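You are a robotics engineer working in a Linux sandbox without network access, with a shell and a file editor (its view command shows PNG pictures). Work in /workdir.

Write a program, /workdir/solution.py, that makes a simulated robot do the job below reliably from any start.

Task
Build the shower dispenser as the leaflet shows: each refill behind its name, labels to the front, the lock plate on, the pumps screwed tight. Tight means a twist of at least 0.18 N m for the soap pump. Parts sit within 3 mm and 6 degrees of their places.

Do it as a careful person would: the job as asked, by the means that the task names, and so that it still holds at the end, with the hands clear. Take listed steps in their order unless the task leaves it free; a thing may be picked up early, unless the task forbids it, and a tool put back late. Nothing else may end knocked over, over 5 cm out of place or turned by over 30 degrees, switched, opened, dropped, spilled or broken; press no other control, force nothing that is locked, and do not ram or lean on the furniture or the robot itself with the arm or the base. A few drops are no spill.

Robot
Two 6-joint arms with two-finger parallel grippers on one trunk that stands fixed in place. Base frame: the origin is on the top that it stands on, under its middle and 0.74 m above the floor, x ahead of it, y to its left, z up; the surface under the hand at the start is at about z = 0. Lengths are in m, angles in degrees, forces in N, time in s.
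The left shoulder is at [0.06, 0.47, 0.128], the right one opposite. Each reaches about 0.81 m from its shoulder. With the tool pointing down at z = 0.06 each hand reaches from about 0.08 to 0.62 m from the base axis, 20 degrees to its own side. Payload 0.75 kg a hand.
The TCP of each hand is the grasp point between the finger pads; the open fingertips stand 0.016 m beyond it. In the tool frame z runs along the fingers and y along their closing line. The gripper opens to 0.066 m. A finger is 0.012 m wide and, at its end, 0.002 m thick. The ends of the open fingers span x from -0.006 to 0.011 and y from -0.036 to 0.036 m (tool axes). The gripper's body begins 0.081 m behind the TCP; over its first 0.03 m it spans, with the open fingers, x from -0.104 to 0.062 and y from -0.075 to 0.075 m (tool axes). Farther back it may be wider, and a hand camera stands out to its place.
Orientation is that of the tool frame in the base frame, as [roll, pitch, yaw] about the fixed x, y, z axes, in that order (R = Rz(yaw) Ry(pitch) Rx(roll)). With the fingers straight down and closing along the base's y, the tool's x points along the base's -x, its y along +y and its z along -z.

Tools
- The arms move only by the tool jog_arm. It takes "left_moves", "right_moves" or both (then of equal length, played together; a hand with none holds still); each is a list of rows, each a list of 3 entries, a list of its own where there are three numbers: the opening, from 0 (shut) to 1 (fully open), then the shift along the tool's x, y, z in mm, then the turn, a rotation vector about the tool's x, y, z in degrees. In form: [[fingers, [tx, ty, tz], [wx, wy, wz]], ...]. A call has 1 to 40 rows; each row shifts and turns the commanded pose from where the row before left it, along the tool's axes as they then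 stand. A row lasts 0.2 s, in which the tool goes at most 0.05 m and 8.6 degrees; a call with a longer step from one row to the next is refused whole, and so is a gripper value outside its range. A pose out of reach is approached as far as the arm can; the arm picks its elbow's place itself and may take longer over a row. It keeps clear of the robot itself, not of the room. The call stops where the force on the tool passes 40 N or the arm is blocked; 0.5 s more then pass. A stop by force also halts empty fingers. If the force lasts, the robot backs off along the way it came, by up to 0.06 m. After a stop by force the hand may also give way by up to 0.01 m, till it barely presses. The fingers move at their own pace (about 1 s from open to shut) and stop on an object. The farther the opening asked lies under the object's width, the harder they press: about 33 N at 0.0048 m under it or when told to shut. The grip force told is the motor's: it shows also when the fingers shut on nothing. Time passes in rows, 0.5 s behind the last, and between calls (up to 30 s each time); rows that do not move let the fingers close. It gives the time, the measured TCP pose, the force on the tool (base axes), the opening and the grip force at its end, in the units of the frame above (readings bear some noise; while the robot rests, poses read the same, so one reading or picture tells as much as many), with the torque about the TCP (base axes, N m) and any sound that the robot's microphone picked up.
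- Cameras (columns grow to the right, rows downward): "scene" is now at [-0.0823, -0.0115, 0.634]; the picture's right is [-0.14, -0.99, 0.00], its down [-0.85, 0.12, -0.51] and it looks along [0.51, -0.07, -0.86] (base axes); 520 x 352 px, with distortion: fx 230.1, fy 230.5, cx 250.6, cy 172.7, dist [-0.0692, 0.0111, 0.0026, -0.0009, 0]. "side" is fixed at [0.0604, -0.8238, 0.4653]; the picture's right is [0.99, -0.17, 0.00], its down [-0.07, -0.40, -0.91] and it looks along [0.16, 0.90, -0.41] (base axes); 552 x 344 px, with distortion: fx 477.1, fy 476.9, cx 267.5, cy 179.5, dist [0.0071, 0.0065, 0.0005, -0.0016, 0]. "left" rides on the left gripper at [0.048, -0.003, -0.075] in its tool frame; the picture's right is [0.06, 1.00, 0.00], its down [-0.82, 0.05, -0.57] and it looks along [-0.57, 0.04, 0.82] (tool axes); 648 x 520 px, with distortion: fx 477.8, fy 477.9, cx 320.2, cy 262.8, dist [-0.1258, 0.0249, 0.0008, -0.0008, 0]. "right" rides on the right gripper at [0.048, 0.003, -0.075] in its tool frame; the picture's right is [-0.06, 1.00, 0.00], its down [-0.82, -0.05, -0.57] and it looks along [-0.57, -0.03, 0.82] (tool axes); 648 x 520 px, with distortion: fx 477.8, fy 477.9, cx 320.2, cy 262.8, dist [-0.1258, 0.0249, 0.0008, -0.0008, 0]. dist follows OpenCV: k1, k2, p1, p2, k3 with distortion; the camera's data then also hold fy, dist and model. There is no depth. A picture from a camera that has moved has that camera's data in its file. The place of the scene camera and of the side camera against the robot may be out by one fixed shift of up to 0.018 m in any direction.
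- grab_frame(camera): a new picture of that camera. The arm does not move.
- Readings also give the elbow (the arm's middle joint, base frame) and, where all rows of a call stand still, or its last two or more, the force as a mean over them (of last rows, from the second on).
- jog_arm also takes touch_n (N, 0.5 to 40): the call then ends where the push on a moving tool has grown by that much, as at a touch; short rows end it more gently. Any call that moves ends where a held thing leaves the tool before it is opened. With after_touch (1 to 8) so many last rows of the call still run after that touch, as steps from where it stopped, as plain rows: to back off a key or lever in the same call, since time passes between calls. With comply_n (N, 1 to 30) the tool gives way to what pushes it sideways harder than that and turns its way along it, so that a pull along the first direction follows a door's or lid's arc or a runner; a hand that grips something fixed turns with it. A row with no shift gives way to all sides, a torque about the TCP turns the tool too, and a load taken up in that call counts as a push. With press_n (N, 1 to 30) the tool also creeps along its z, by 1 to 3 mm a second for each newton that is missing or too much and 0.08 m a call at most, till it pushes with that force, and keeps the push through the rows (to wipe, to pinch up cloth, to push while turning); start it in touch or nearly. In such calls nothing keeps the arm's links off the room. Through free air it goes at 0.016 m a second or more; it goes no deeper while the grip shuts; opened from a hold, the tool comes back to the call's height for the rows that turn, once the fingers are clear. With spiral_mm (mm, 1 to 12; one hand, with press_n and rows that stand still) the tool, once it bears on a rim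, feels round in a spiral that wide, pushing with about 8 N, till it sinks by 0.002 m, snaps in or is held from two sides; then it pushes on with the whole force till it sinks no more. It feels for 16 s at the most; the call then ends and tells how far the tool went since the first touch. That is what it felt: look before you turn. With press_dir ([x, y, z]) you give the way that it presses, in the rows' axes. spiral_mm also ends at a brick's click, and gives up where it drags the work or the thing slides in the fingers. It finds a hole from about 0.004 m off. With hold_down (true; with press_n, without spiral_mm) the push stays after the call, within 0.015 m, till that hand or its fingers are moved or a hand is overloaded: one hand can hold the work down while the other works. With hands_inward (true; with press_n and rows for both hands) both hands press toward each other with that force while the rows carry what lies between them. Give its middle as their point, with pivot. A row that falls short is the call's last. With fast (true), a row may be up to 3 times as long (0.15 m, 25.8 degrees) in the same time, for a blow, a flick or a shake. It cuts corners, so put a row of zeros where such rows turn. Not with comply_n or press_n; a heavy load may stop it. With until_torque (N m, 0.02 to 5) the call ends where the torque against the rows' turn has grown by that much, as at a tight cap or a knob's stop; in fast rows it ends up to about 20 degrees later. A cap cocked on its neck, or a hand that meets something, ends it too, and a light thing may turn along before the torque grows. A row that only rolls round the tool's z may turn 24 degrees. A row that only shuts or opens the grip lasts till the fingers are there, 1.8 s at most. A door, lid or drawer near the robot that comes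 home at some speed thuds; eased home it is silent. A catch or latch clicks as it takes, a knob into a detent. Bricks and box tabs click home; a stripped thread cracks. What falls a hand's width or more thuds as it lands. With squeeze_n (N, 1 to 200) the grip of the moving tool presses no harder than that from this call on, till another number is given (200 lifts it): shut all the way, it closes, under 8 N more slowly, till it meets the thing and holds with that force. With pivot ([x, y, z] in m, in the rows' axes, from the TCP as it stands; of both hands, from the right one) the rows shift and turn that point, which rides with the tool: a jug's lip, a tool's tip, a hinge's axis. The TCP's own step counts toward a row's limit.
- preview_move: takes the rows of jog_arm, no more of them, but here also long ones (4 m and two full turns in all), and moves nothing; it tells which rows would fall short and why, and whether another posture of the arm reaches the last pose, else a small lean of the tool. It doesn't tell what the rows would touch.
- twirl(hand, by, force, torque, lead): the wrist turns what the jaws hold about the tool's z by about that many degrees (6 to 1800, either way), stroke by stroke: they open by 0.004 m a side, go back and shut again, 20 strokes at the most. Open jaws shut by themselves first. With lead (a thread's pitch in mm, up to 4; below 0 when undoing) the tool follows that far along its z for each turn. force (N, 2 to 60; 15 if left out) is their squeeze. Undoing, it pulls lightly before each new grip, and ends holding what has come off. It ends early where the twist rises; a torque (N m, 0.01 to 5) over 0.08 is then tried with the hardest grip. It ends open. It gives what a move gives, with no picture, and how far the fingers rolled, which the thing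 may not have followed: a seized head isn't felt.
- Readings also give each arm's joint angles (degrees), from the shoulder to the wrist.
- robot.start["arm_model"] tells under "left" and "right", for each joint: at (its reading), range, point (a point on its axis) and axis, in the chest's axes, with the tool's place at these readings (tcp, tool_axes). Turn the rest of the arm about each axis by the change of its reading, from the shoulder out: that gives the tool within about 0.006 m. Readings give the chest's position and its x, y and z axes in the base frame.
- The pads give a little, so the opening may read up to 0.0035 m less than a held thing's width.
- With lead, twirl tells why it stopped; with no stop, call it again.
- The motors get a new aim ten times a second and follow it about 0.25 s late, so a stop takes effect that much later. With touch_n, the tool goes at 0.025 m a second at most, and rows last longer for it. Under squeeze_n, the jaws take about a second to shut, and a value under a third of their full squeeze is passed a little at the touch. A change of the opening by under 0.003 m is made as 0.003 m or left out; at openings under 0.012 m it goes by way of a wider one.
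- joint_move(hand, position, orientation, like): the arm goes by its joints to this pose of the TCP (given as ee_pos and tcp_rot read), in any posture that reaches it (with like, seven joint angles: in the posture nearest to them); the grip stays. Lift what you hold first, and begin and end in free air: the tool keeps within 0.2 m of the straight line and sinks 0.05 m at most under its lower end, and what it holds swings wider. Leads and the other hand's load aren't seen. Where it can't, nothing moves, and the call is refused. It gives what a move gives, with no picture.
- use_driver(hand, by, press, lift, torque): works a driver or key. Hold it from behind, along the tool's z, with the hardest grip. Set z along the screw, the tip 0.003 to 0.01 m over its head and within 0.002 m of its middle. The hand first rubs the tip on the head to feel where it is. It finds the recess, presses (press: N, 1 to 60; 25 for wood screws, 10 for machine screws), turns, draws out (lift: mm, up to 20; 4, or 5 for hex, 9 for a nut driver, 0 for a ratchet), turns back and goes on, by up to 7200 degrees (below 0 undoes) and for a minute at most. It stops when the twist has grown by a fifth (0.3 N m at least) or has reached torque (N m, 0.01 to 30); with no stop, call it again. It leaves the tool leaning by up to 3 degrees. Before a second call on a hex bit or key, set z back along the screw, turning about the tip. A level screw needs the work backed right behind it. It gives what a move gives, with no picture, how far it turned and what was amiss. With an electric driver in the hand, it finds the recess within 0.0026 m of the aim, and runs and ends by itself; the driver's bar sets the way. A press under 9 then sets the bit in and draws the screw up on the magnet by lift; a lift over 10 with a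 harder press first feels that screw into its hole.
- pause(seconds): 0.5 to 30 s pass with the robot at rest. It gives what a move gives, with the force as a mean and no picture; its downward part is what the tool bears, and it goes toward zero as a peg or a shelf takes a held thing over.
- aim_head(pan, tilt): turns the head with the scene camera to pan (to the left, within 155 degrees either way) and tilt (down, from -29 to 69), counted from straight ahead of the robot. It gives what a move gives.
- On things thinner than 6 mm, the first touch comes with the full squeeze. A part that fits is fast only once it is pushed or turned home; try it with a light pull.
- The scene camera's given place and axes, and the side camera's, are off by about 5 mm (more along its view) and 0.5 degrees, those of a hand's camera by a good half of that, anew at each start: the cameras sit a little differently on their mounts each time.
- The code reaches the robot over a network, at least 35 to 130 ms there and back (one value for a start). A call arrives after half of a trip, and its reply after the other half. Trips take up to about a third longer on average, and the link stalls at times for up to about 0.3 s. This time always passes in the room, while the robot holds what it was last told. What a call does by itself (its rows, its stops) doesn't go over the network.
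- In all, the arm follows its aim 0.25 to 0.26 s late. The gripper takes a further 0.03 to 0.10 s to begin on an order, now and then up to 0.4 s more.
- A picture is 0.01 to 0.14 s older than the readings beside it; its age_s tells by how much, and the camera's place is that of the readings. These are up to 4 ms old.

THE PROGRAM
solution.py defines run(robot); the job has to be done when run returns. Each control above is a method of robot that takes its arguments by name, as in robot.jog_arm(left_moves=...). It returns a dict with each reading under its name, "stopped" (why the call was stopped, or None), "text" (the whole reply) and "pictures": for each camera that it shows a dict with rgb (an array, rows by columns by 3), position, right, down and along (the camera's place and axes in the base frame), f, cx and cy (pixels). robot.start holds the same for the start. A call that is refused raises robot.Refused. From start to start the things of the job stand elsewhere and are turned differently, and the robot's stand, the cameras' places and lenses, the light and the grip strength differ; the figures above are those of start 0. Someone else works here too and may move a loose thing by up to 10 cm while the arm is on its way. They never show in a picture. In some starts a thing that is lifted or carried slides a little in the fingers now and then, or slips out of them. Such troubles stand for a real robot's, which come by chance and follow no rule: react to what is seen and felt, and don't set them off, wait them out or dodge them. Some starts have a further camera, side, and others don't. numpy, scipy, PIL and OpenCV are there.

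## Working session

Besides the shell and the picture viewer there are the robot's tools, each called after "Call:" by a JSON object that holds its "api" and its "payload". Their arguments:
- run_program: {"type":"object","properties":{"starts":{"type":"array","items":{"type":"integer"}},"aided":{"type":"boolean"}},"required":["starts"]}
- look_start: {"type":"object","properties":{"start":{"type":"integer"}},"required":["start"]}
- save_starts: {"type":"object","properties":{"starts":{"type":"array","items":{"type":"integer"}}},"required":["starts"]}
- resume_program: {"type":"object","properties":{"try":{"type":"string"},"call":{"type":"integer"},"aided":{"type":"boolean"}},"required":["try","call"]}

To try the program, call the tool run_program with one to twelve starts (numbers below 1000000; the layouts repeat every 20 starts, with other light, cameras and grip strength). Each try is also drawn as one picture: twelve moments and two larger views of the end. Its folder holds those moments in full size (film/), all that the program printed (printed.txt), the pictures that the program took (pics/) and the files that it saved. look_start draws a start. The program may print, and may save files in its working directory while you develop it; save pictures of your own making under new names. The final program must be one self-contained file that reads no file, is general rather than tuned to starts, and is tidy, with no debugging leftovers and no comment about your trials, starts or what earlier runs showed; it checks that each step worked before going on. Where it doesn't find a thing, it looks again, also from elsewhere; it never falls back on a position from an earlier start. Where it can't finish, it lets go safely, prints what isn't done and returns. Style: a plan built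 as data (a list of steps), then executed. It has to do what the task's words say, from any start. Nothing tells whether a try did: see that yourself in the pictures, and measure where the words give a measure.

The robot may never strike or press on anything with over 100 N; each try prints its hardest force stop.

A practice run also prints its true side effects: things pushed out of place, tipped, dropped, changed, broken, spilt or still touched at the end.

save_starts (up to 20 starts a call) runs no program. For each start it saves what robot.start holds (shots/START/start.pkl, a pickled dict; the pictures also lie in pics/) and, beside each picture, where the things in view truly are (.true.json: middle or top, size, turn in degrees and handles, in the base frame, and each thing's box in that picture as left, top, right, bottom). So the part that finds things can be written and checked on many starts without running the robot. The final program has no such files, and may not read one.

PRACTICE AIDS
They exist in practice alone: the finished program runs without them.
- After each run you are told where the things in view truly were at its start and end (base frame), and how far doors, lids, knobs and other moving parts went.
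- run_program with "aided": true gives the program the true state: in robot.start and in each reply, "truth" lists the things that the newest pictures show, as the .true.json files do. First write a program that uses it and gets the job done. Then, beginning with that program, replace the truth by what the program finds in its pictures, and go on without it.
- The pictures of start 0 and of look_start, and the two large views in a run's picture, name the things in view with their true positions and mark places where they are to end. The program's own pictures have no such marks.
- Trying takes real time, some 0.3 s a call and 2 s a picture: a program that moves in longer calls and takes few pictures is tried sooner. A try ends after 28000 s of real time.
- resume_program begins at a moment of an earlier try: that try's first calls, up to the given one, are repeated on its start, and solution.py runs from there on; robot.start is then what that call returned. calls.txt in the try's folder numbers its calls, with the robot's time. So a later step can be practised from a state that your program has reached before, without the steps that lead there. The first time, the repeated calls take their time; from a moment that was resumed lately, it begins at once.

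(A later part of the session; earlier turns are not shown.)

View /workdir/tmp/m.png

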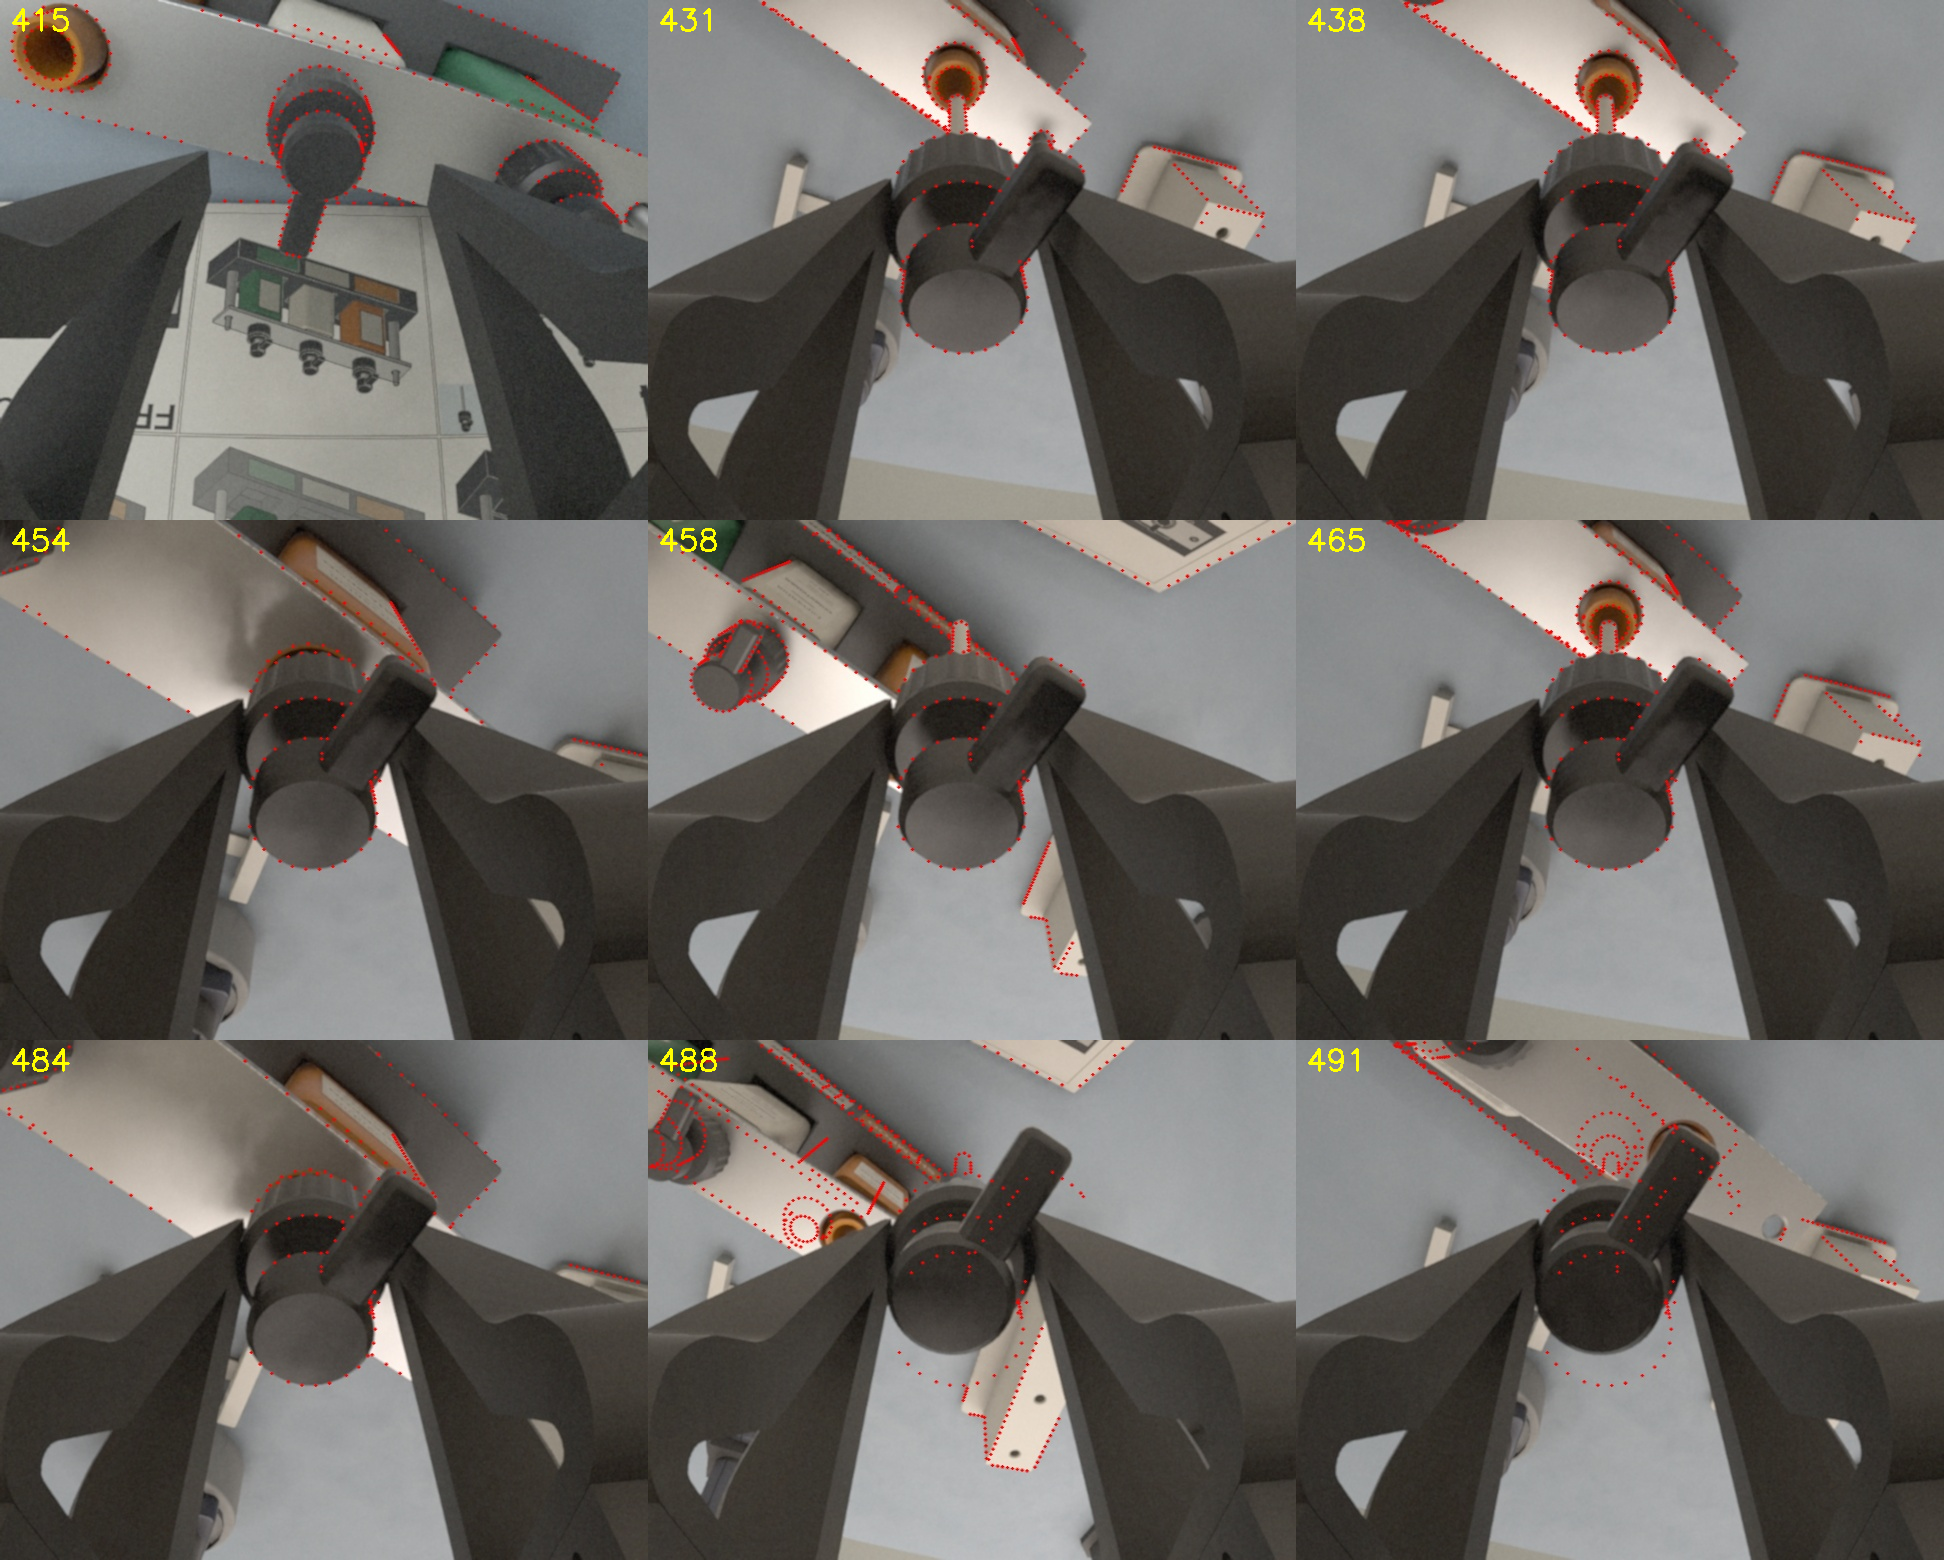

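```bash
cd /workdir; cat src/h_eyes.py
```

```text
# ---------------------------------------------------------------- looking

HEAD_AIMS = ((0, 62), (30, 60), (-30, 60))
OVERVIEWS = ((0.28, 0.25), (0.14, 0.14), (0.36, 0.06), (0.36, -0.06), (0.14, -0.14), (0.28, -0.3))
PLAIN, SURE, MATCHED, MISSING = 0.75, 0.62, 0.47, 0.35
IN_GRIP = {"bottle": spread(2, 0.4, 2, 0.4, 2.5, 0.35), "plate": spread(2, 0.4, 2, 2.5, 2.5, 1),
           "pump": spread(2, 0.5, 2, 2.5, 2.5, 2.5)}


def play_of(thing):
    """How far a thing may have shifted unseen."""
    if thing.held():
        return 3 * IN_GRIP[thing.kind]
    if thing.kind == "pump":
        return spread(3, 3, 4, 4, 4, 30)
    if thing.parent:
        return spread(0.7, 0.7, 4, 1.5, 1.5, 1.5)
    return spread(5, 5, 0, 0, 0, 4) if thing.kind in ("holder", "stand") else spread(5, 5, 3, 3, 3, 5)


class Eyes:
    """Finds the things, keeps their poses true and reads their labels."""

    def __init__(self, robot, room, arms):
        self.robot, self.room, self.arms = robot, room, arms
        self.head = Frame(room, None, np.eye(4), PLAY)
        self.rng = np.random.default_rng(0)
        self.signs = {0: {}, np.pi: {}}
        self.begin_anew()

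    def refit(self, view, thing, fit):
        """A clearly better fit, if the thing, what it stands in or the camera may have shifted; else the old one."""
        before = self.room.covariance.copy()
        thing.loosen(play_of(thing))
        if thing.parent and not thing.held():
            thing.root().loosen(play_of(thing.root()))
        (view.camera.parent or view.camera).loosen(4 * PLAY)
        wide = self.room.fit(view, thing, guesses=thing.slides() if thing.held() else ())
        least = max(fit["score"] + (0.04 if thing.held() else 0.1), MATCHED)
        if wide and wide["score"] > least and wide["count"] > 0.8 * fit["count"]:
            return wide
        self.room.covariance = before
        return fit

    def fit_in_turn(self, view, things, doubted):
        fits = {}
        for thing in things:
            fit = self.room.fit(view, thing)
            astray = fit and not thing.parent and fit["score"] < MATCHED and view.share(thing.shape, fit) > 0.6
            if astray or (fit and thing in doubted):
                fit = self.refit(view, thing, fit)
            if fit:
                fits[thing] = fit
                if fit["score"] > MATCHED:
                    self.room.learn(thing, view.camera, fit)
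        return fits

    def track(self, view, doubted=()):
        """Corrects the poses by a picture, and gives the score of each thing that should show in it.

        While the camera's place is vague, a thing may be taken for its neighbour; so each is tried first.
        """
        room = self.room
        sizes = {thing: len(view.outline(thing.shape, room.relation(thing, view.camera)[0],
                                         room.screens(view, thing))["points"])
                 for thing in room.parts if thing.place and thing is not room.leaflet}
        things = sorted((thing for thing in sizes if sizes[thing] >= 30), key=sizes.get, reverse=True)
        vague = things and np.trace(room.doubt(things[0], view.camera)[:3, :3]) > 0.015 ** 2
        before, outcomes = room.state(), []
        for first in range(len(things) if vague else 1):
            room.restore(before)
            fits = self.fit_in_turn(view, things[first:] + things[:first], doubted)
            outcomes.append((sum((MATCHED - fit["score"]) * fit["count"] for fit in fits.values()), fits, room.state()))
        _, fits, after = cheapest(outcomes)[0]
        room.restore(after)
        return {thing: fit["score"] for thing, fit in fits.items()}

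    def read(self, view, thing):
        """Notes what shows of a bottle's label or of the holder's names."""
        T, others = self.room.relation(thing, view.camera)[0], self.room.screens(view, thing)
        if thing.kind == "holder":
            for turn, x in itertools.product(self.signs, POCKETS):
                light = view.patch(T @ pose(x * MM * X) @ turned(Z * turn), SIGN, others)
                if light is not None:
                    self.signs[turn][x] = refill_of_hue(hue_of(light))
        if thing.kind == "bottle" and np.linalg.norm(T[:3, 3]) < 0.38:
            for face in range(4):
                light = view.patch(T @ turned(Z * face * np.pi / 2), LABEL, others)
                if light is not None:
                    white = refill_of_hue(hue_of(light)) == "conditioner"
                    ink = ink_in(light) if thing.name == "conditioner" else float(white)
                    self.room.ink[thing].setdefault(face, []).append(ink)

    def hand_view(self, arm):
        self.room.redraw_holder()
        view = arm.view()
        view.cover_fingers(arm.opening)
        view.cover_balls(arm.other.balls())
        return view

    def scene_view(self, aim=HEAD_AIMS[0]):
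        self.room.redraw_holder()
        if aim != self.aim:
            self.robot.aim_head(pan=aim[0], tilt=aim[1])
        picture = self.robot.grab_frame(camera="scene")["pictures"]["scene"]
        if aim != self.aim:
            self.head.seat(None, picture_pose(picture), spread(11, 11, 12, 0.5, 0.5, 0.5))
        view = View(picture, self.head)
        for arm in self.arms:
            view.cover_balls(arm.balls())
        if aim != self.aim:
            self.track(view)
        self.aim = aim
        return view

    def see_fingers(self, arm):
        """Finds where a hand's camera sits from the look of the open fingers."""
        fit = arm.view().fit(finger_shape(arm.opening), self.room.relation(arm.tool, arm.camera)[0],
                             self.room.doubt(arm.tool, arm.camera))
        if fit and fit["score"] > MATCHED:
            self.room.learn(arm.tool, arm.camera, fit)
            self.mounted.add(arm)

    def look(self, arm, *subjects):
        """Looks with a hand's camera, and makes sure that the subjects and loose bottles are where they should be."""
        view = self.hand_view(arm)
        scores = self.track(view, subjects)
        for thing in scores:
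            if scores[thing] > MATCHED:
                self.read(view, thing)
        for thing in (*subjects, *(bottle for bottle in self.room.bottles if not bottle.parent)):
            if thing in scores and max(scores[other] for other in scores if other.rides_on(thing)) < MISSING:
                if thing.held():
                    arm.doubts += 1
                    thing.loosen(8 * IN_GRIP[thing.kind])
                elif self.room.pinned(thing):
                    thing.root().loosen(play_of(thing.root()))
                else:
                    thing.lose()
                raise Trouble(f"the {thing.name} is not where it was")
        return scores

    def glance(self):
        """Makes sure by the head's camera that nothing on the table has been moved."""
        view, room, moved = self.scene_view(), self.room, []
        for thing in room.parts:
            if thing.place and thing.parent is None:
                fit = room.fit(view, thing, spread(3, 3, 1, 0.5, 0.5, 1))
                if fit and fit["score"] < SURE and view.share(thing.shape, fit) > 0.5:
                    merit, _, best = self.detect(view, thing)
                    better = merit > MATCHED and best["score"] > fit["score"] + 0.15
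                    if better and apart(view.camera.pose() @ best["pose"], thing.pose())[0] < 0.01:
                        thing.loosen(play_of(thing))
                    elif better or fit["score"] < MISSING:
                        thing.lose()
                        moved.append(f"the {thing.name} has been moved")
        if moved:
            raise Trouble(", ".join(moved))

    def go_and_see(self, arms, points, facing=None, **options):
        """Takes a hand to a vantage from which all the points show."""
        things = [(thing.shape, inv(thing.pose())) for thing in self.room.things()] if len(points) > 1 else []
        choices = [choice for arm in arms if not arm.load()
                   for choice in vantages(arm, np.mean(points, 0), facing, self.rng, **options)]
        for _, arm, T in cheapest(choices):
            eye = apply(T, arm.camera.local[:3, 3])
            if (not any(shape.hides(apply(back, points), apply(back, eye)).any() for shape, back in things)
                    and clearance(arm, [T], FULL_OPENING)[0] > 0.03 and arm.way_to(T)):
                arm.open_wide()
                arm.travel(T)
                return arm
        return None

    def inspect(self, arm, thing):
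        """Looks at a thing from close by."""
        if not self.go_and_see([arm], [thing.middle()]):
            raise Trouble(f"the {thing.name} can't be looked at")
        if self.look(arm, thing).get(thing, 0) > MATCHED:
            self.close_looks[arm].append(thing)

    def inspect_field(self, thing, T, field):
        """Looks at a field that faces -y in the frame T of a thing; False if there is no vantage."""
        T = thing.pose() @ T
        corners = [(x * field["half"][0], -field["out"] - 3, field["height"] + z * field["half"][1])
                   for x, z in itertools.product((-1.4, 0, 1.4), (-1.2, 1.2))]
        arm = self.go_and_see(self.arms, apply(T, MM * np.array(corners)), -T[:3, 1])
        if arm:
            self.look(arm, thing)
        return arm is not None

    def peek(self, arm, base):
        """Looks at the holder or the stand from a little aside, past the thing in the hand."""
        view, room = self.hand_view(arm), self.room

        def edges_seen(shift):
            T = pose(-shift) @ base.pose()
            return len(view.outline(base.shape, inv(view.camera.pose()) @ T, room.screens(view, base, T))["points"])

        shifts = self.rng.uniform((-0.08, -0.08, 0), (0.08, 0.08, 0.05), (40, 3))
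        for shift in sorted(shifts, key=edges_seen, reverse=True):
            way = sweep(arm.side, arm.pose(), pose(shift) @ arm.pose())
            if joint_room(arm, way[-1:]) > 4 * DEG and clearance(arm, way, arm.opening, arm.carried()).min() > 0.011:
                arm.travel(way[-1])
                self.look(arm, base)
                return

    def match(self, view, thing, place):
        """The merit of a place for a thing, the place and the fit there."""
        T = place.pose()
        shape = thing.shape if place.parent is self.room.holder else SOUGHT.get(thing.name, thing.shape)
        doubt = level_doubt(T, np.hypot(place.sigma, spread(5, 5, 6, 1.5, 1.5, 4)))
        fit = view.fit(shape, inv(view.camera.pose()) @ T, doubt, self.room.screens(view, thing, T))
        if not fit or (thing.kind == "bottle" and refill_of_hue(hue_of(view.inside(fit["edges"]))) != thing.name):
            return 0, place, fit
        return fit["score"] * min(view.share(shape, fit) / 0.7, 1) ** 0.5, place, fit

    def detect(self, view, thing, closely=False):
        """The best match for a thing at rest anywhere in the picture; closely, also askew on other things."""
        room, shape = self.room, SOUGHT.get(thing.name, thing.shape)
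        others = [other for other in room.things() if other.kind != "wall" and not other.rides_on(thing)]
        seated = [self.match(view, thing, place) for place in room.sockets(thing)]
        matches = [(0, None, None)] + seated
        for attitudes, step, sigma in RESTS[thing.kind]:
            if closely or max(match[0] for match in matches) < SURE:
                poses = view.without(others).scan(shape, attitudes, step)
                poses = (T for T in poses if thing is room.leaflet or room.gap(thing, T) > -0.012)
                for T in itertools.islice(poses, 12):
                    if thing.kind in ("holder", "stand") and dot(T[:3, 0], thing.pose()[:3, 0]) < 0:
                        T = T @ turned(Z * np.pi)
                    matches.append(self.match(view, thing, Place(None, T, sigma)))
        if closely and max(match[0] for match in matches) < PLAIN:
            tiles = thing.middle()[:2] + TILE * np.array(list(itertools.product((-0.5, 0.5), repeat=2)))
            poses = view.scan(shape, tumbled(thing, self.rng), 0.007, tiles, Ground(others))
            askew = [self.match(view, thing, Place(None, T, ASKEW, 0.05)) for T in itertools.islice(poses, 40)]
            matches += [(merit - 0.05, place, fit) for merit, place, fit in askew
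                        if fit and room.gap(thing, view.camera.pose() @ fit["pose"]) > -0.025]
        best = max(matches, key=lambda match: match[0])
        alike = [match for match in seated if match[0] > MISSING and coaxial(match[2]["pose"], best[2]["pose"])]
        return best[0], *max(alike or [best], key=lambda match: match[0])[1:]

    def find(self, view, thing, least, closely=False):
        merit, place, fit = self.detect(view, thing, closely)
        if merit > least:
            thing.put(place)
            if place.parent is None:
                thing.loosen(spread(30, 30, 0, 0, 0, 15))
            self.room.learn(thing, view.camera, fit)
            thing.loosen(place.sigma / 2)
            self.room.note_found(thing)
            self.read(view, thing)
        return merit > least

    def overview(self, arms, point):
        arm = self.go_and_see(arms, [point], distances=(0.28, 0.36))
        if arm:
            view = self.hand_view(arm)
            self.track(view)
            return view
        return None

    def search_round(self, thing):
        """Looks closely round the place where a stray thing was seen last, or seems to be."""
        place, T = thing.place, thing.pose()
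        for least in (SURE, SURE, MATCHED + 0.05, MATCHED + 0.05):
            thing.lose()
            view = self.overview(self.arms, np.r_[thing.middle()[:2], 0.05])
            if view and self.find(view, thing, least, closely=True):
                return
        if place:
            thing.put(Place(None, T, ASKEW, place.depth))

    def search(self, views, least):
        """Looks through one view after another till nothing is lost."""
        for view in filter(None, views):
            absent = set()
            for thing in self.lost():
                if thing.name not in absent and not self.find(view, thing, least):
                    absent.add(thing.name)
            if not self.lost():
                return

    def lost(self):
        return [thing for thing in self.room.parts if not thing.place and thing not in self.unfound]

    def locate(self):
        """Finds whatever isn't located: with the head, then with the hands' cameras."""
        if not self.lost():
            return
        for arm in self.arms:
            arm.park()
        self.search(map(self.scene_view, HEAD_AIMS), SURE)
        for thing in self.room.parts:
            if thing.strayed:
                self.search_round(thing)
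            thing.strayed = False
        if self.lost():
            self.search((self.overview([self.arms[y < 0]], (x, y, 0.03)) for x, y in OVERVIEWS), MATCHED + 0.05)
        self.unfound.update(self.lost())

    def begin_anew(self):
        """Forgets what it has made out of the cameras and the arms, and where things stand on the table."""
        for frame in self.room.frames:
            frame.reset()
        self.aim, self.unfound, self.mounted = None, set(), set()
        self.close_looks = {arm: [] for arm in self.arms}
```

```bash
cd /workdir; cat src/e_room.py src/d_world.py
```

```text
# ---------------------------------------------------------------- the things of the job and their places

ON_TABLE = spread(3, 3, 0.2, 0.1, 0.1, 2)
ON_REST = spread(3, 3, 2, 2, 2, 2)
ASKEW = spread(5, 5, 8, 8, 8, 8)
LYING = turned(X * np.pi / 2)
COLLAR = 0.087
REST_HEIGHT = 0.016
LOOSE_PUMP = 0.038
INKED = 0.12


def spun(T, turn, step):
    """A pose turned about the vertical, step by step, through that many degrees."""
    return [turned(Z * angle * DEG) @ T for angle in range(0, turn, step)]


def tumbled(thing, rng):
    """Attitudes, at random, in which a fallen thing may lean on others."""
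    count, most = {"bottle": (900, 120), "plate": (1800, 55), "pump": (1500, 130)}[thing.kind]
    return [turned(Z * yaw) @ turned(X * tilt) @ turned(Z * roll) @ pose(-thing.shape.centre())
            for yaw, tilt, roll in DEG * rng.uniform(0, (360, most, 360), (count, 3))]


LAID = {"bottle": [pose(0.0239 * Z) @ LYING @ T for T in spun(pose(-0.05 * Z), 360, 90)],
        "plate": [np.eye(4)],
        "pump": [pose(0.0154 * Z) @ LYING @ turned(Z * roll * DEG) @ pose(-COLLAR * Z) for roll in (-67, 67)]}
# The ways in which a thing lies on the table: its attitudes, the grid step to try them at, and their doubt.
RESTS = {
    "leaflet": [(spun(turned(Z * -135 * DEG) @ turned(X * -30 * DEG), 90, 4), 0.012, spread(3, 3, 2, 1, 1, 2))],
    "holder": [(spun(np.eye(4), 180, 5), 0.01, ON_TABLE)],
    "stand": [(spun(np.eye(4), 180, 9), 0.01, ON_TABLE)],
    "bottle": [(spun(np.eye(4), 90, 18), 0.008, ON_TABLE),
               (spun(LAID["bottle"][0], 360, 12), 0.008, spread(3, 3, 2, 2, 2, 3))],
    "plate": [(spun(pose(height * Z), 180, 5), 0.008, ON_REST) for height in (REST_HEIGHT, 0)],
    "pump": [(spun(T, 360, 12), 0.006, spread(3, 3, 3, 6, 6, 6)) for T in LAID["pump"]],
}
SOUGHT = {"lock plate": plate_shape(CREAM), "pump": pump_shape(DARK),
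          **{name: bottle_shape(refill["tint"]) for name, refill in REFILLS.items()}}


class Ground:
    """The heights of the table and of the things on it."""
    CELL, CORNER = 0.003, np.array([-0.3, -0.75])

    def __init__(self, things):
        self.heights = np.zeros((500, 400), np.float32)
        solids = [corners for thing in things for corners in apply(thing.pose(), thing.shape.corners())]
        for corners in sorted(solids, key=lambda corners: corners[:, 2].max()):
            cv2.fillConvexPoly(self.heights, cv2.convexHull(self.cells(corners)), corners[:, 2].max())
        self.heights = cv2.erode(self.heights, np.ones((3, 3)))

    def cells(self, points):
        return np.clip((points[..., :2] - self.CORNER) / self.CELL, 0, (399, 499)).astype(np.int32)

    def lift(self, points):
        """How far each row of points has to rise to rest on the ground."""
        cells = self.cells(points)
        return (self.heights[cells[..., 1], cells[..., 0]] - points[..., 2]).max(-1)


class Room(World):
    """All things, and the places that they can take."""

    def __init__(self):
        super().__init__()
        for kind, table in (("fixture", FIXTURES), ("wall", WALLS)):
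            for name, (position, shape) in table.items():
                Thing(self, name, kind, shape).put(Place(None, pose(position), EXACT))
        self.leaflet = Thing(self, "leaflet", "leaflet", leaflet_shape())
        self.holder = Thing(self, "holder", "holder", holder_shape())
        self.stand = Thing(self, "pump stand", "stand", stand_shape())
        self.bottles = [Thing(self, name, "bottle", bottle_shape()) for name in REFILLS]
        self.plate = Thing(self, "lock plate", "plate", plate_shape())
        self.pumps = [Thing(self, "pump", "pump", pump_shape()) for _ in REFILLS]
        self.plate_rest = Thing(self, "plate rest", "fixture", PLATE_REST)
        self.parts = [self.leaflet, self.holder, self.stand, *self.bottles, self.plate, *self.pumps]
        self.front = None
        self.pocket_of = {}
        self.ink = {bottle: {} for bottle in self.bottles}

    def note_found(self, thing):
        """A bottle that is found anew may show any face."""
        if thing.kind == "bottle":
            self.ink[thing] = {}
        self.note_rest()

    def note_rest(self):
        """A plate that lies level a little above the table lies on its rest."""
        T = self.plate.pose()
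        if self.plate.place and self.plate.place.parent is None and T[2, 2] > 0.998 and 0.008 < T[2, 3] < 0.025:
            self.plate_rest.put(Place(None, pose((*T[:2, 3], REST_HEIGHT)) @ turned(Z * heading(T)), EXACT))

    def redraw_holder(self):
        """Fits the holder's shape to what is known of its front and to what stands in it."""
        filled = [PITCH * round(bottle.local[0, 3] / MM / PITCH) for bottle in self.bottles
                  if bottle.parent is self.holder]
        self.holder.shape = holder_shape([] if self.front is None else [-np.cos(self.front)], filled)

    def label_turn(self, bottle):
        """The turn from a bottle's -y face to the one with its label; None while that isn't known."""
        ink = {face: np.median(readings) for face, readings in self.ink[bottle].items()}
        inked = [face for face in ink if ink[face] > INKED]
        unread = [face for face in range(4) if face not in ink]
        if inked or len(unread) == 1:
            return np.pi / 2 * (max(inked, key=ink.get) if inked else unread[0])
        return None

    def pocket(self, x, turn):
        return Place(self.holder, pose(MM * np.array([x, 0, POCKET_FLOOR])) @ turned(Z * turn),
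                     spread(1, 1, 2, 1, 1, 1.5), 0.026)

    def own_pocket(self, bottle):
        return self.pocket(self.pocket_of[bottle.name], self.front - self.label_turn(bottle))

    def plate_seat(self, turn):
        return Place(self.holder, pose(POST_SHOULDER * MM * Z) @ turned(Z * turn), spread(1, 1, 3, 1, 1, 1), 0.024)

    def neck(self, bottle, turn, cost=0):
        """The place of a loose pump on a bottle, its spout turned that far from the front."""
        turn += self.front - heading(bottle.local)
        return Place(bottle, pose(LOOSE_PUMP * Z) @ turned(Z * turn), spread(1, 1, 3, 1.5, 1.5, 5), 0.081, cost)

    def stand_holes(self, pump):
        """The free holes of the stand, each with several ways for the spout to point."""
        taken = [other.local[1, 3] for other in self.pumps if other is not pump and other.parent is self.stand]
        return [Place(self.stand, pose((0, y * MM, 0.012)) @ turned(Z * turn * DEG), spread(2, 2, 1, 2, 2, 12), 0.062)
                for y in STAND_HOLES if all(abs(y * MM - other) > 0.03 for other in taken)
                for turn in range(0, 360, 30)]

    def pump_on(self, bottle):
        return next((pump for pump in self.pumps if pump.parent is bottle), None)

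    def pinned(self, thing):
        """Whether a part that was put on later keeps a thing in the holder."""
        over = {"bottle": self.plate.parent is self.holder, "plate": any(map(self.pump_on, self.bottles))}
        return thing.parent is self.holder and over[thing.kind]

    def sockets(self, thing):
        """The places on other things in which a thing may be found."""
        places = []
        if thing.kind == "pump" and self.stand.place:
            places += self.stand_holes(thing)
        if self.front is not None and self.holder.place:
            if thing.kind == "pump":
                places += [self.neck(bottle, turn * DEG) for bottle in self.bottles for turn in range(0, 360, 20)
                           if bottle.parent is self.holder and self.pump_on(bottle) in (None, thing)]
            if thing.kind == "bottle":
                places += [self.pocket(x, 0) for x in POCKETS]
            if thing.kind == "plate":
                places += [self.plate_seat(0)]
        return places

    def gap(self, thing, T):
        """How far a thing's edges, at the pose T, are from all else."""
        points = apply(T, thing.shape.table[::3, :3])
        return min(other.shape.distance(apply(inv(other.pose()), points)).min()
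                   for other in self.things() if not other.rides_on(thing))

    def spots(self, thing, attitude=np.eye(4)):
        """Free places on the table for a thing in this attitude, the near and roomy ones first."""
        places = []
        for x, y in itertools.product(np.arange(0.08, 0.45, 0.04), np.arange(-0.32, 0.37, 0.04)):
            for T in pose((x, y, 0)) @ spun(attitude, 360, 45):
                gap = self.gap(thing, T)
                if gap > 0.02:
                    cost = 2 * apart(T, thing.pose())[0] + 1.5 * max(1 - gap / 0.08, 0)
                    places.append(Place(None, T, spread(3, 3, 1, 1, 1, 3), 0, cost))
        return sorted(places, key=lambda place: place.cost)

    def stops(self, thing):
        """Places at which a thing can be set down upright to be taken anew."""
        if thing.kind == "pump":
            return self.stand_holes(thing)
        rest = thing is self.plate and self.plate_rest.place
        return [Place(None, rest.local @ turned(Z * turn), ON_REST) for turn in (0, np.pi) if rest] + self.spots(thing)

    def beds(self, thing):
        """Places at which a thing can be laid down, on the side that is lowest now."""
        return self.spots(thing, max(LAID[thing.kind], key=lambda T: dot(T[2, :3], thing.pose()[2, :3])))


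# ---------------------------------------------------------------- what is known of the room

PLAY = spread(0.4, 0.4, 0.4, 0.1, 0.1, 0.06)
EXACT = np.full(6, 1e-6)
PAD = np.array([0.002, 0, 0.008])
HOVER = 0.014


class Frame:
    """An uncertain pose relative to a parent frame (the table if there is none)."""

    def __init__(self, world, parent, local, sigma):
        self.world, self.prior = world, (local, sigma)
        self.index = world.enrol(self)
        self.seat(parent, local, sigma)

    def seat(self, parent, local, sigma):
        """Gives the frame a new place, unrelated to what was known of it."""
        self.parent, self.local = parent, local
        self.world.covariance[self.index, :] = self.world.covariance[:, self.index] = 0
        self.loosen(sigma)

    def reset(self):
        self.seat(self.parent, *self.prior)

    def loosen(self, sigma):
        self.world.covariance[self.index, self.index] += np.diag(sigma ** 2)

    def pose(self):
        return self.parent.pose() @ self.local if self.parent else self.local

    def own_motion(self):
        return adjoint(self.pose())

    def jacobian(self):
        """How the frame moves with each unknown of the world."""
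        J = self.parent.jacobian() if self.parent else np.zeros((6, len(self.world.covariance)))
        J[:, self.index] = self.own_motion()
        return J

    def correct(self, change):
        self.local = self.local @ exp(change)

    def root(self):
        return self.parent.root() if self.parent else self

    def rides_on(self, frame):
        return self is frame or (self.parent is not None and self.parent.rides_on(frame))


class Joints(Frame):
    """The end of an arm; its unknowns are the offsets of the joints' readings."""

    def __init__(self, world, side):
        self.side, self.offsets, self.angles = side, np.zeros(6), np.zeros(6)
        foot = Frame(world, None, pose(SHOULDER[side]), spread(5, 5, 3, 0.4, 0.4, 0.1))
        super().__init__(world, foot, np.eye(4), DEG * np.array([0.7, 0.6, 0.6, 2.5, 2.5, 2.5]))

    def reset(self):
        super().reset()
        self.offsets = np.zeros(6)

    def footing(self):
        return self.parent.pose() @ pose(-SHOULDER[self.side])

    def pose_at(self, angles):
        return self.footing() @ forward(self.side, angles + self.offsets)

    def pose(self):
        return self.pose_at(self.angles)

    def angles_for(self, T):
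        """The readings at which the tool truly has the pose T."""
        return inverse(self.side, inv(self.footing()) @ T) - self.offsets

    def own_motion(self):
        _, axes, points = chain(self.side, self.angles + self.offsets)
        return adjoint(self.footing()) @ np.c_[np.cross(points, axes), axes].T

    def correct(self, change):
        self.offsets = self.offsets + change


@dataclass(eq=False)
class Place:
    """Where a thing rests: on what, how, how deep it sits in it, and how surely it takes that pose."""
    parent: Frame | None
    local: np.ndarray
    sigma: np.ndarray
    depth: float = 0
    cost: float = 0

    def pose(self):
        return self.parent.pose() @ self.local if self.parent else self.local

    def hover(self):
        return raised(self.pose(), self.depth + HOVER)


class Thing(Frame):
    """A thing in the room."""

    def __init__(self, world, name, kind, shape):
        self.name, self.kind, self.shape = name, kind, shape
        self.place, self.strayed = None, False
        super().__init__(world, None, np.eye(4), EXACT)

    def put(self, place):
        self.place = place
        self.seat(place.parent, place.local, place.sigma)

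    def lose(self):
        self.local, self.place, self.parent = self.pose(), None, None
        self.strayed = self.kind in CARRIED_BALLS

    def reset(self):
        if self.kind not in ("fixture", "wall") and not self.parent:
            self.place = None

    def held(self):
        return self.parent is not None and not isinstance(self.parent, Thing)

    def play(self, sigma):
        """The covariance of doubts along the table's axes; in a hand, along the tool's and about the pads."""
        return doubt_from(inv(self.local) @ pose(PAD), sigma) if self.held() else level_doubt(self.pose(), sigma)

    def loosen(self, sigma):
        self.world.covariance[self.index, self.index] += self.play(sigma)

    def slides(self):
        """Motions by which a held thing may have slid between the pads."""
        down = -unit(self.parent.pose()[2, :3] * (1, 0, 1))
        return [log(inv(self.local) @ pose(slide * MM * down) @ about(PAD, Y * turn * DEG) @ self.local)
                for slide in range(-9, 19, 3) for turn in range(-8, 9, 4)]

    def middle(self):
        return apply(self.pose(), self.shape.centre())


def doubt_from(T, sigma):
    """The covariance of doubts along the axes of T, in the frame that T is given in."""
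    return adjoint(T) * sigma ** 2 @ adjoint(T).T


def level_doubt(T, sigma):
    """The covariance, in the frame T, of doubts along the table's axes."""
    return doubt_from(pose(R=T[:3, :3].T), sigma)


class World:
    """A Kalman filter over the errors of arms and cameras and the poses of the things."""

    def __init__(self):
        self.frames, self.covariance = [], np.zeros((0, 0))

    def enrol(self, frame):
        self.frames.append(frame)
        self.covariance = np.pad(self.covariance, (0, 6))
        return slice(len(self.covariance) - 6, len(self.covariance))

    def state(self):
        return self.covariance.copy(), [vars(frame).copy() for frame in self.frames]

    def restore(self, state):
        self.covariance = state[0].copy()
        for frame, values in zip(self.frames, state[1]):
            vars(frame).update(values)

    def things(self):
        return [frame for frame in self.frames if isinstance(frame, Thing) and frame.place]

    @staticmethod
    def relation(frame, camera):
        """The frame's pose as the camera sees it, and how that changes with the unknowns."""
        T = frame.pose()
        return inv(camera.pose()) @ T, adjoint(inv(T)) @ (frame.jacobian() - camera.jacobian())

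    def doubt(self, frame, camera):
        J = self.relation(frame, camera)[1]
        return J @ self.covariance @ J.T + FLATNESS

    def vagueness(self, place, thing):
        """How unsure it is where a place is, as seen from a thing: the largest level deviation."""
        A = adjoint(inv(place.local))[:2]
        return np.sqrt(np.linalg.eigvalsh(A @ self.doubt(place.parent, thing) @ A.T)[-1])

    def screens(self, view, thing, T=None):
        """The other things, each with the way from the camera's frame to its own, were the thing at T."""
        eye = view.camera.pose()
        moved = eye if T is None else thing.pose() @ inv(T) @ eye
        return [(other.shape, inv(other.pose()) @ (moved if other.rides_on(thing) else eye))
                for other in self.things() if other is not thing and other.kind != "wall"]

    def fit(self, view, thing, extra=np.zeros(6), guesses=()):
        return view.fit(thing.shape, self.relation(thing, view.camera)[0],
                        self.doubt(thing, view.camera) + thing.play(extra), self.screens(view, thing), guesses)

    def learn(self, frame, camera, fit):
        """Takes a fit of the frame's shape into the filter."""
        H, done = fit["information"], np.zeros(len(self.covariance))
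        for _ in range(3):
            T, J = self.relation(frame, camera)
            cross = self.covariance @ J.T
            gain = cross @ np.linalg.inv(np.eye(6) + H @ (J @ cross + FLATNESS))
            change = gain @ (fit["slope"] + H @ (log(inv(T) @ fit["pose"]) + J @ done)) - done
            for other in self.frames:
                other.correct(change[other.index])
            done += change
        self.covariance -= gain @ H @ cross.T
        self.covariance = (self.covariance + self.covariance.T) / 2
```

```bash
cd /workdir; export OMP_NUM_THREADS=1 OPENBLAS_NUM_THREADS=1; cat dev/replay.py; cat src/g_arm.py
```

```text
# offline replay of a run: load(dir) gives the log with pictures; upto(L, call) gives the job. LIB=020 uses that run's code.
import sys,glob,os,pickle; sys.path.insert(0,'/workdir/dev')
if os.environ.get('LIB'): exec(open('/workdir/dev/old/%s.py'%os.environ['LIB']).read().split('\nimport pickle,time')[0])
else: from lib import *
exec(open('/workdir/dev/dbg.py').read())
class Stop(BaseException): pass
class Pic(dict):
    def __getitem__(s,k):
        return cv2.imread(dict.__getitem__(s,'file'))[...,::-1].copy() if k=='rgb' else dict.__getitem__(s,k)
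def load(d):
    d=glob.glob('/workdir/runs/'+d)[0]
    L=pickle.load(open(d+'/log.pkl','rb'))
    fs=sorted(glob.glob(d+'/pics/*.png'),key=lambda f:int(os.path.basename(f).split('_')[0]))
    fs=[f for f in fs if not os.path.basename(f).startswith('000')]
    for c in L[0][2]['pictures']: L[0][2]['pictures'][c]=Pic(L[0][2]['pictures'][c],file=f'{d}/pics/000_{c}.png')
    i=0
    for n,k,o in L:
        if n=='grab_frame':
            assert k['camera'] in os.path.basename(fs[i]),(fs[i],k)
            o['pictures'][k['camera']]=Pic(o['pictures'][k['camera']],file=fs[i]); i+=1
    return L
class Replay:
    class Refused(Exception): pass
    def __init__(s,L,stop=1e9): s.L=L; s.start=L[0][2]; s.i=0; s.stop=stop
    def __getattr__(s,name):
        def f(**k):
            s.i+=1
            if s.i>s.stop or s.i>=len(s.L) or s.L[s.i][0]!=name or k.get('camera')!=s.L[s.i][1].get('camera'):
                print('replay ends at',s.i,name); raise Stop
            return s.L[s.i][2]
        return f
def upto(L,stop):
    jobs=[]; init=Job.__init__
    def hook(s,r): init(s,r); jobs.append(s)
    Job.__init__=hook
    try: run(Replay(L,stop))
    except Stop: pass
    finally: Job.__init__=init
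    return jobs[0]
# ---------------------------------------------------------------- moving an arm

FULL_OPENING = 0.066
MOST_ROWS, ROW = 40, (42, 7.8)
SLACK = DEG * np.array([0.25, 0.5, 0.38, 0.17, 0.12, 0.27])
LEAST_TURN = DEG * np.array([0.04, 0.08, 0.08, 0.15, 0.12, 0.2])
PARKED = {side: pose((0.33, 0.39 * k, 0.28)) @ turned(Z * -15 * k * DEG) @ DOWN
          for side, k in (("left", 1), ("right", -1))}


class Trouble(Exception):
    """What keeps a step from going on."""


def tool_reading(reply, side):
    roll, pitch, yaw = DEG * np.array(reply[side + "_tcp_rot"])
    return pose(reply[side + "_ee_pos"], rot(Z * yaw) @ rot(Y * pitch) @ rot(X * roll))


class Arm:
    """Moves one arm to true poses, allowing for the sag and the friction of its joints."""

    def __init__(self, robot, world, side):
        self.robot, self.world, self.side = robot, world, side
        self.mount = inv(tool_reading(robot.start, side)) @ picture_pose(robot.start["pictures"][side])
        self.joints = Joints(world, side)
        self.tool = Frame(world, self.joints, np.eye(4), PLAY)
        self.camera = Frame(world, self.tool, self.mount, spread(3.5, 3.5, 3.5, 0.3, 0.3, 0.3))
        self.grip, self.sag, self.parked, self.other = 1.0, np.zeros(6), False, None
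        self.width, self.doubts, self.unreached = 0, 0, []
        self.note(robot.start)
        self.restart()

    def note(self, reply):
        self.reply = reply
        self.opening = reply[self.side + "_opening"]
        self.joints.angles = inverse(self.side, tool_reading(reply, self.side))
        self.tool.seat(self.joints, np.eye(4), PLAY)

    def restart(self):
        """After a stop, the robot aims at where it stands."""
        self.aim, self.sense = self.joints.angles.copy(), np.zeros(6)

    def pose(self):
        return self.tool.pose()

    def view(self):
        picture = self.robot.grab_frame(camera=self.side)["pictures"][self.side]
        self.joints.angles = inverse(self.side, picture_pose(picture) @ inv(self.mount))
        self.tool.seat(self.joints, np.eye(4), PLAY)
        return View(picture, self.camera)

    def load(self):
        return next((thing for thing in self.world.things() if thing.parent is self.tool), None)

    def gripping(self):
        """Whether the fingers stand as far apart as the thing that they were shut on is wide."""
        return abs(self.opening - self.width) < min(0.005, 0.75 * self.width)

    def carried(self):
        return self.load() and (self.load(), self.load().local)

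    def balls(self):
        return arm_balls(self.side, [self.pose()], self.opening)[0]

    def wrench(self):
        return [np.array(self.reply[self.side + key]) for key in ("_ft_force", "_ft_torque")]

    def steps(self, aims):
        """The tool's shift (mm) and turn (degrees) from each of these joint angles to the next."""
        poses = [forward(self.side, q) for q in aims]
        return np.array([log(inv(a) @ b).reshape(2, 3) / [[MM], [DEG]] for a, b in itertools.pairwise(poses)])

    def jog(self, aims, **options):
        """Aims at these joint angles in turn; only a stop on the torque asked for is no trouble."""
        way = [self.aim]
        for aim in aims:
            splits = (np.linspace(way[-1], aim, count) for count in itertools.count(2))
            way += list(next(split for split in splits if (np.linalg.norm(self.steps(split), axis=2) < ROW).all())[1:])
        for first in range(0, len(way) - 1, MOST_ROWS):
            part = way[first:first + MOST_ROWS + 1]
            rows = [[self.grip, *step] for step in self.steps(part).round(6).tolist()]
            try:
                self.note(self.robot.jog_arm(**{self.side + "_moves": rows}, **options))
            except self.robot.Refused as refusal:
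                raise Trouble(refusal) from None
            self.aim, load = part[-1], self.load()
            stop = self.reply["stopped"] or ("out of reach" in self.reply["text"] and "the arm fell short")
            if stop:
                self.restart()
            if load and self.grip == 0 and not self.gripping():
                load.lose()
                raise Trouble(f"the {load.name} slipped out of the fingers")
            if stop and "torque" not in stop:
                raise Trouble(stop)
            if stop:
                break

    def aims_for(self, waypoints):
        """The joint angles to aim at so as to pass through these readings."""
        last, aims = self.joints.angles, [self.aim]
        for q in waypoints:
            moving = abs(q - last) > LEAST_TURN
            self.sense = np.where(moving, np.sign(q - last), self.sense)
            last = np.where(moving, q, last)
            aims.append(np.where(moving, q + self.sag + self.sense * SLACK, aims[-1]))
        return aims[1:]

    def follow(self, waypoints, free=True, **options):
        """Goes through joint readings. In free air it learns the sag from where it ends."""
        ways, aims = abs(np.array(waypoints) - self.joints.angles), self.aims_for(waypoints)
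        self.jog(aims + aims[-1:], **options)
        if free:
            gain = (ways > LEAST_TURN).any(0) * (0.9 if ways[-1].max() > 10 * DEG else 0.6)
            self.sag += gain * (self.aim - self.joints.angles - self.sense * SLACK - self.sag)

    def go(self, poses, **options):
        self.follow([self.joints.angles_for(T) for T in poses], **options)

    def straight(self, goal, step=0.012, **options):
        start = self.joints.pose()
        way = log(inv(start) @ goal)
        count = int(max(np.linalg.norm(way[:3]) / step, np.linalg.norm(way[3:]) / (5 * DEG))) + 1
        self.go([start @ exp(way * (i + 1) / count) for i in range(count)], **options)

    def miss(self, goal, point):
        """How far a point of the tool is from where it would be at the goal."""
        return apply(goal, point) - apply(self.joints.pose(), point)

    def settle(self, goal, point=PAD, tolerance=1.2 * MM, tries=6):
        """Brings a point of the tool to its place; the wrist is left alone while it is nearly right."""
        for _ in range(tries):
            q = self.joints.angles_for(goal)
            calm = (abs(q - self.joints.angles) < 0.6 * DEG) & (np.arange(6) > 2)
            if calm[3:].all() and np.linalg.norm(self.miss(goal, point) * (1, 1, 0.5)) < tolerance:
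                break
            q[calm] = self.joints.angles[calm]
            T, axes, points = chain(self.side, q + self.joints.offsets)
            lever = np.cross(axes, apply(T, point) - points)[:3].T
            error = apply(inv(self.joints.footing()) @ goal, point) - apply(T, point)
            q[:3] += np.linalg.solve(lever.T @ lever + 1e-4 * np.eye(3), lever.T @ error)
            self.follow([q])

        grip = float(np.clip(opening / FULL_OPENING, 0, 1))
        if grip != self.grip:
            self.grip = grip
            self.jog([self.aim] * 2)

    def open_wide(self):
        self.set_grip(FULL_OPENING)

    def way_to(self, goal, height=0):
        return route(self, self.pose(), goal, self.opening, self.carried(), height)

    def travel(self, goal, height=0):
        """Goes to a pose round all that is in the way, once the other arm has made room."""
        legs = self.way_to(goal, height)
        if legs is None:
            raise Trouble("no clear way was found")
        if goal is not PARKED[self.side]:
            self.other.park()
        self.parked = goal is PARKED[self.side]
        for leg in legs:
            if abs(leg - self.joints.angles).max() > DEG or leg is legs[-1]:
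                self.follow(leg)

    def park(self):
        if not self.parked:
            self.travel(PARKED[self.side], height=0.24)
```

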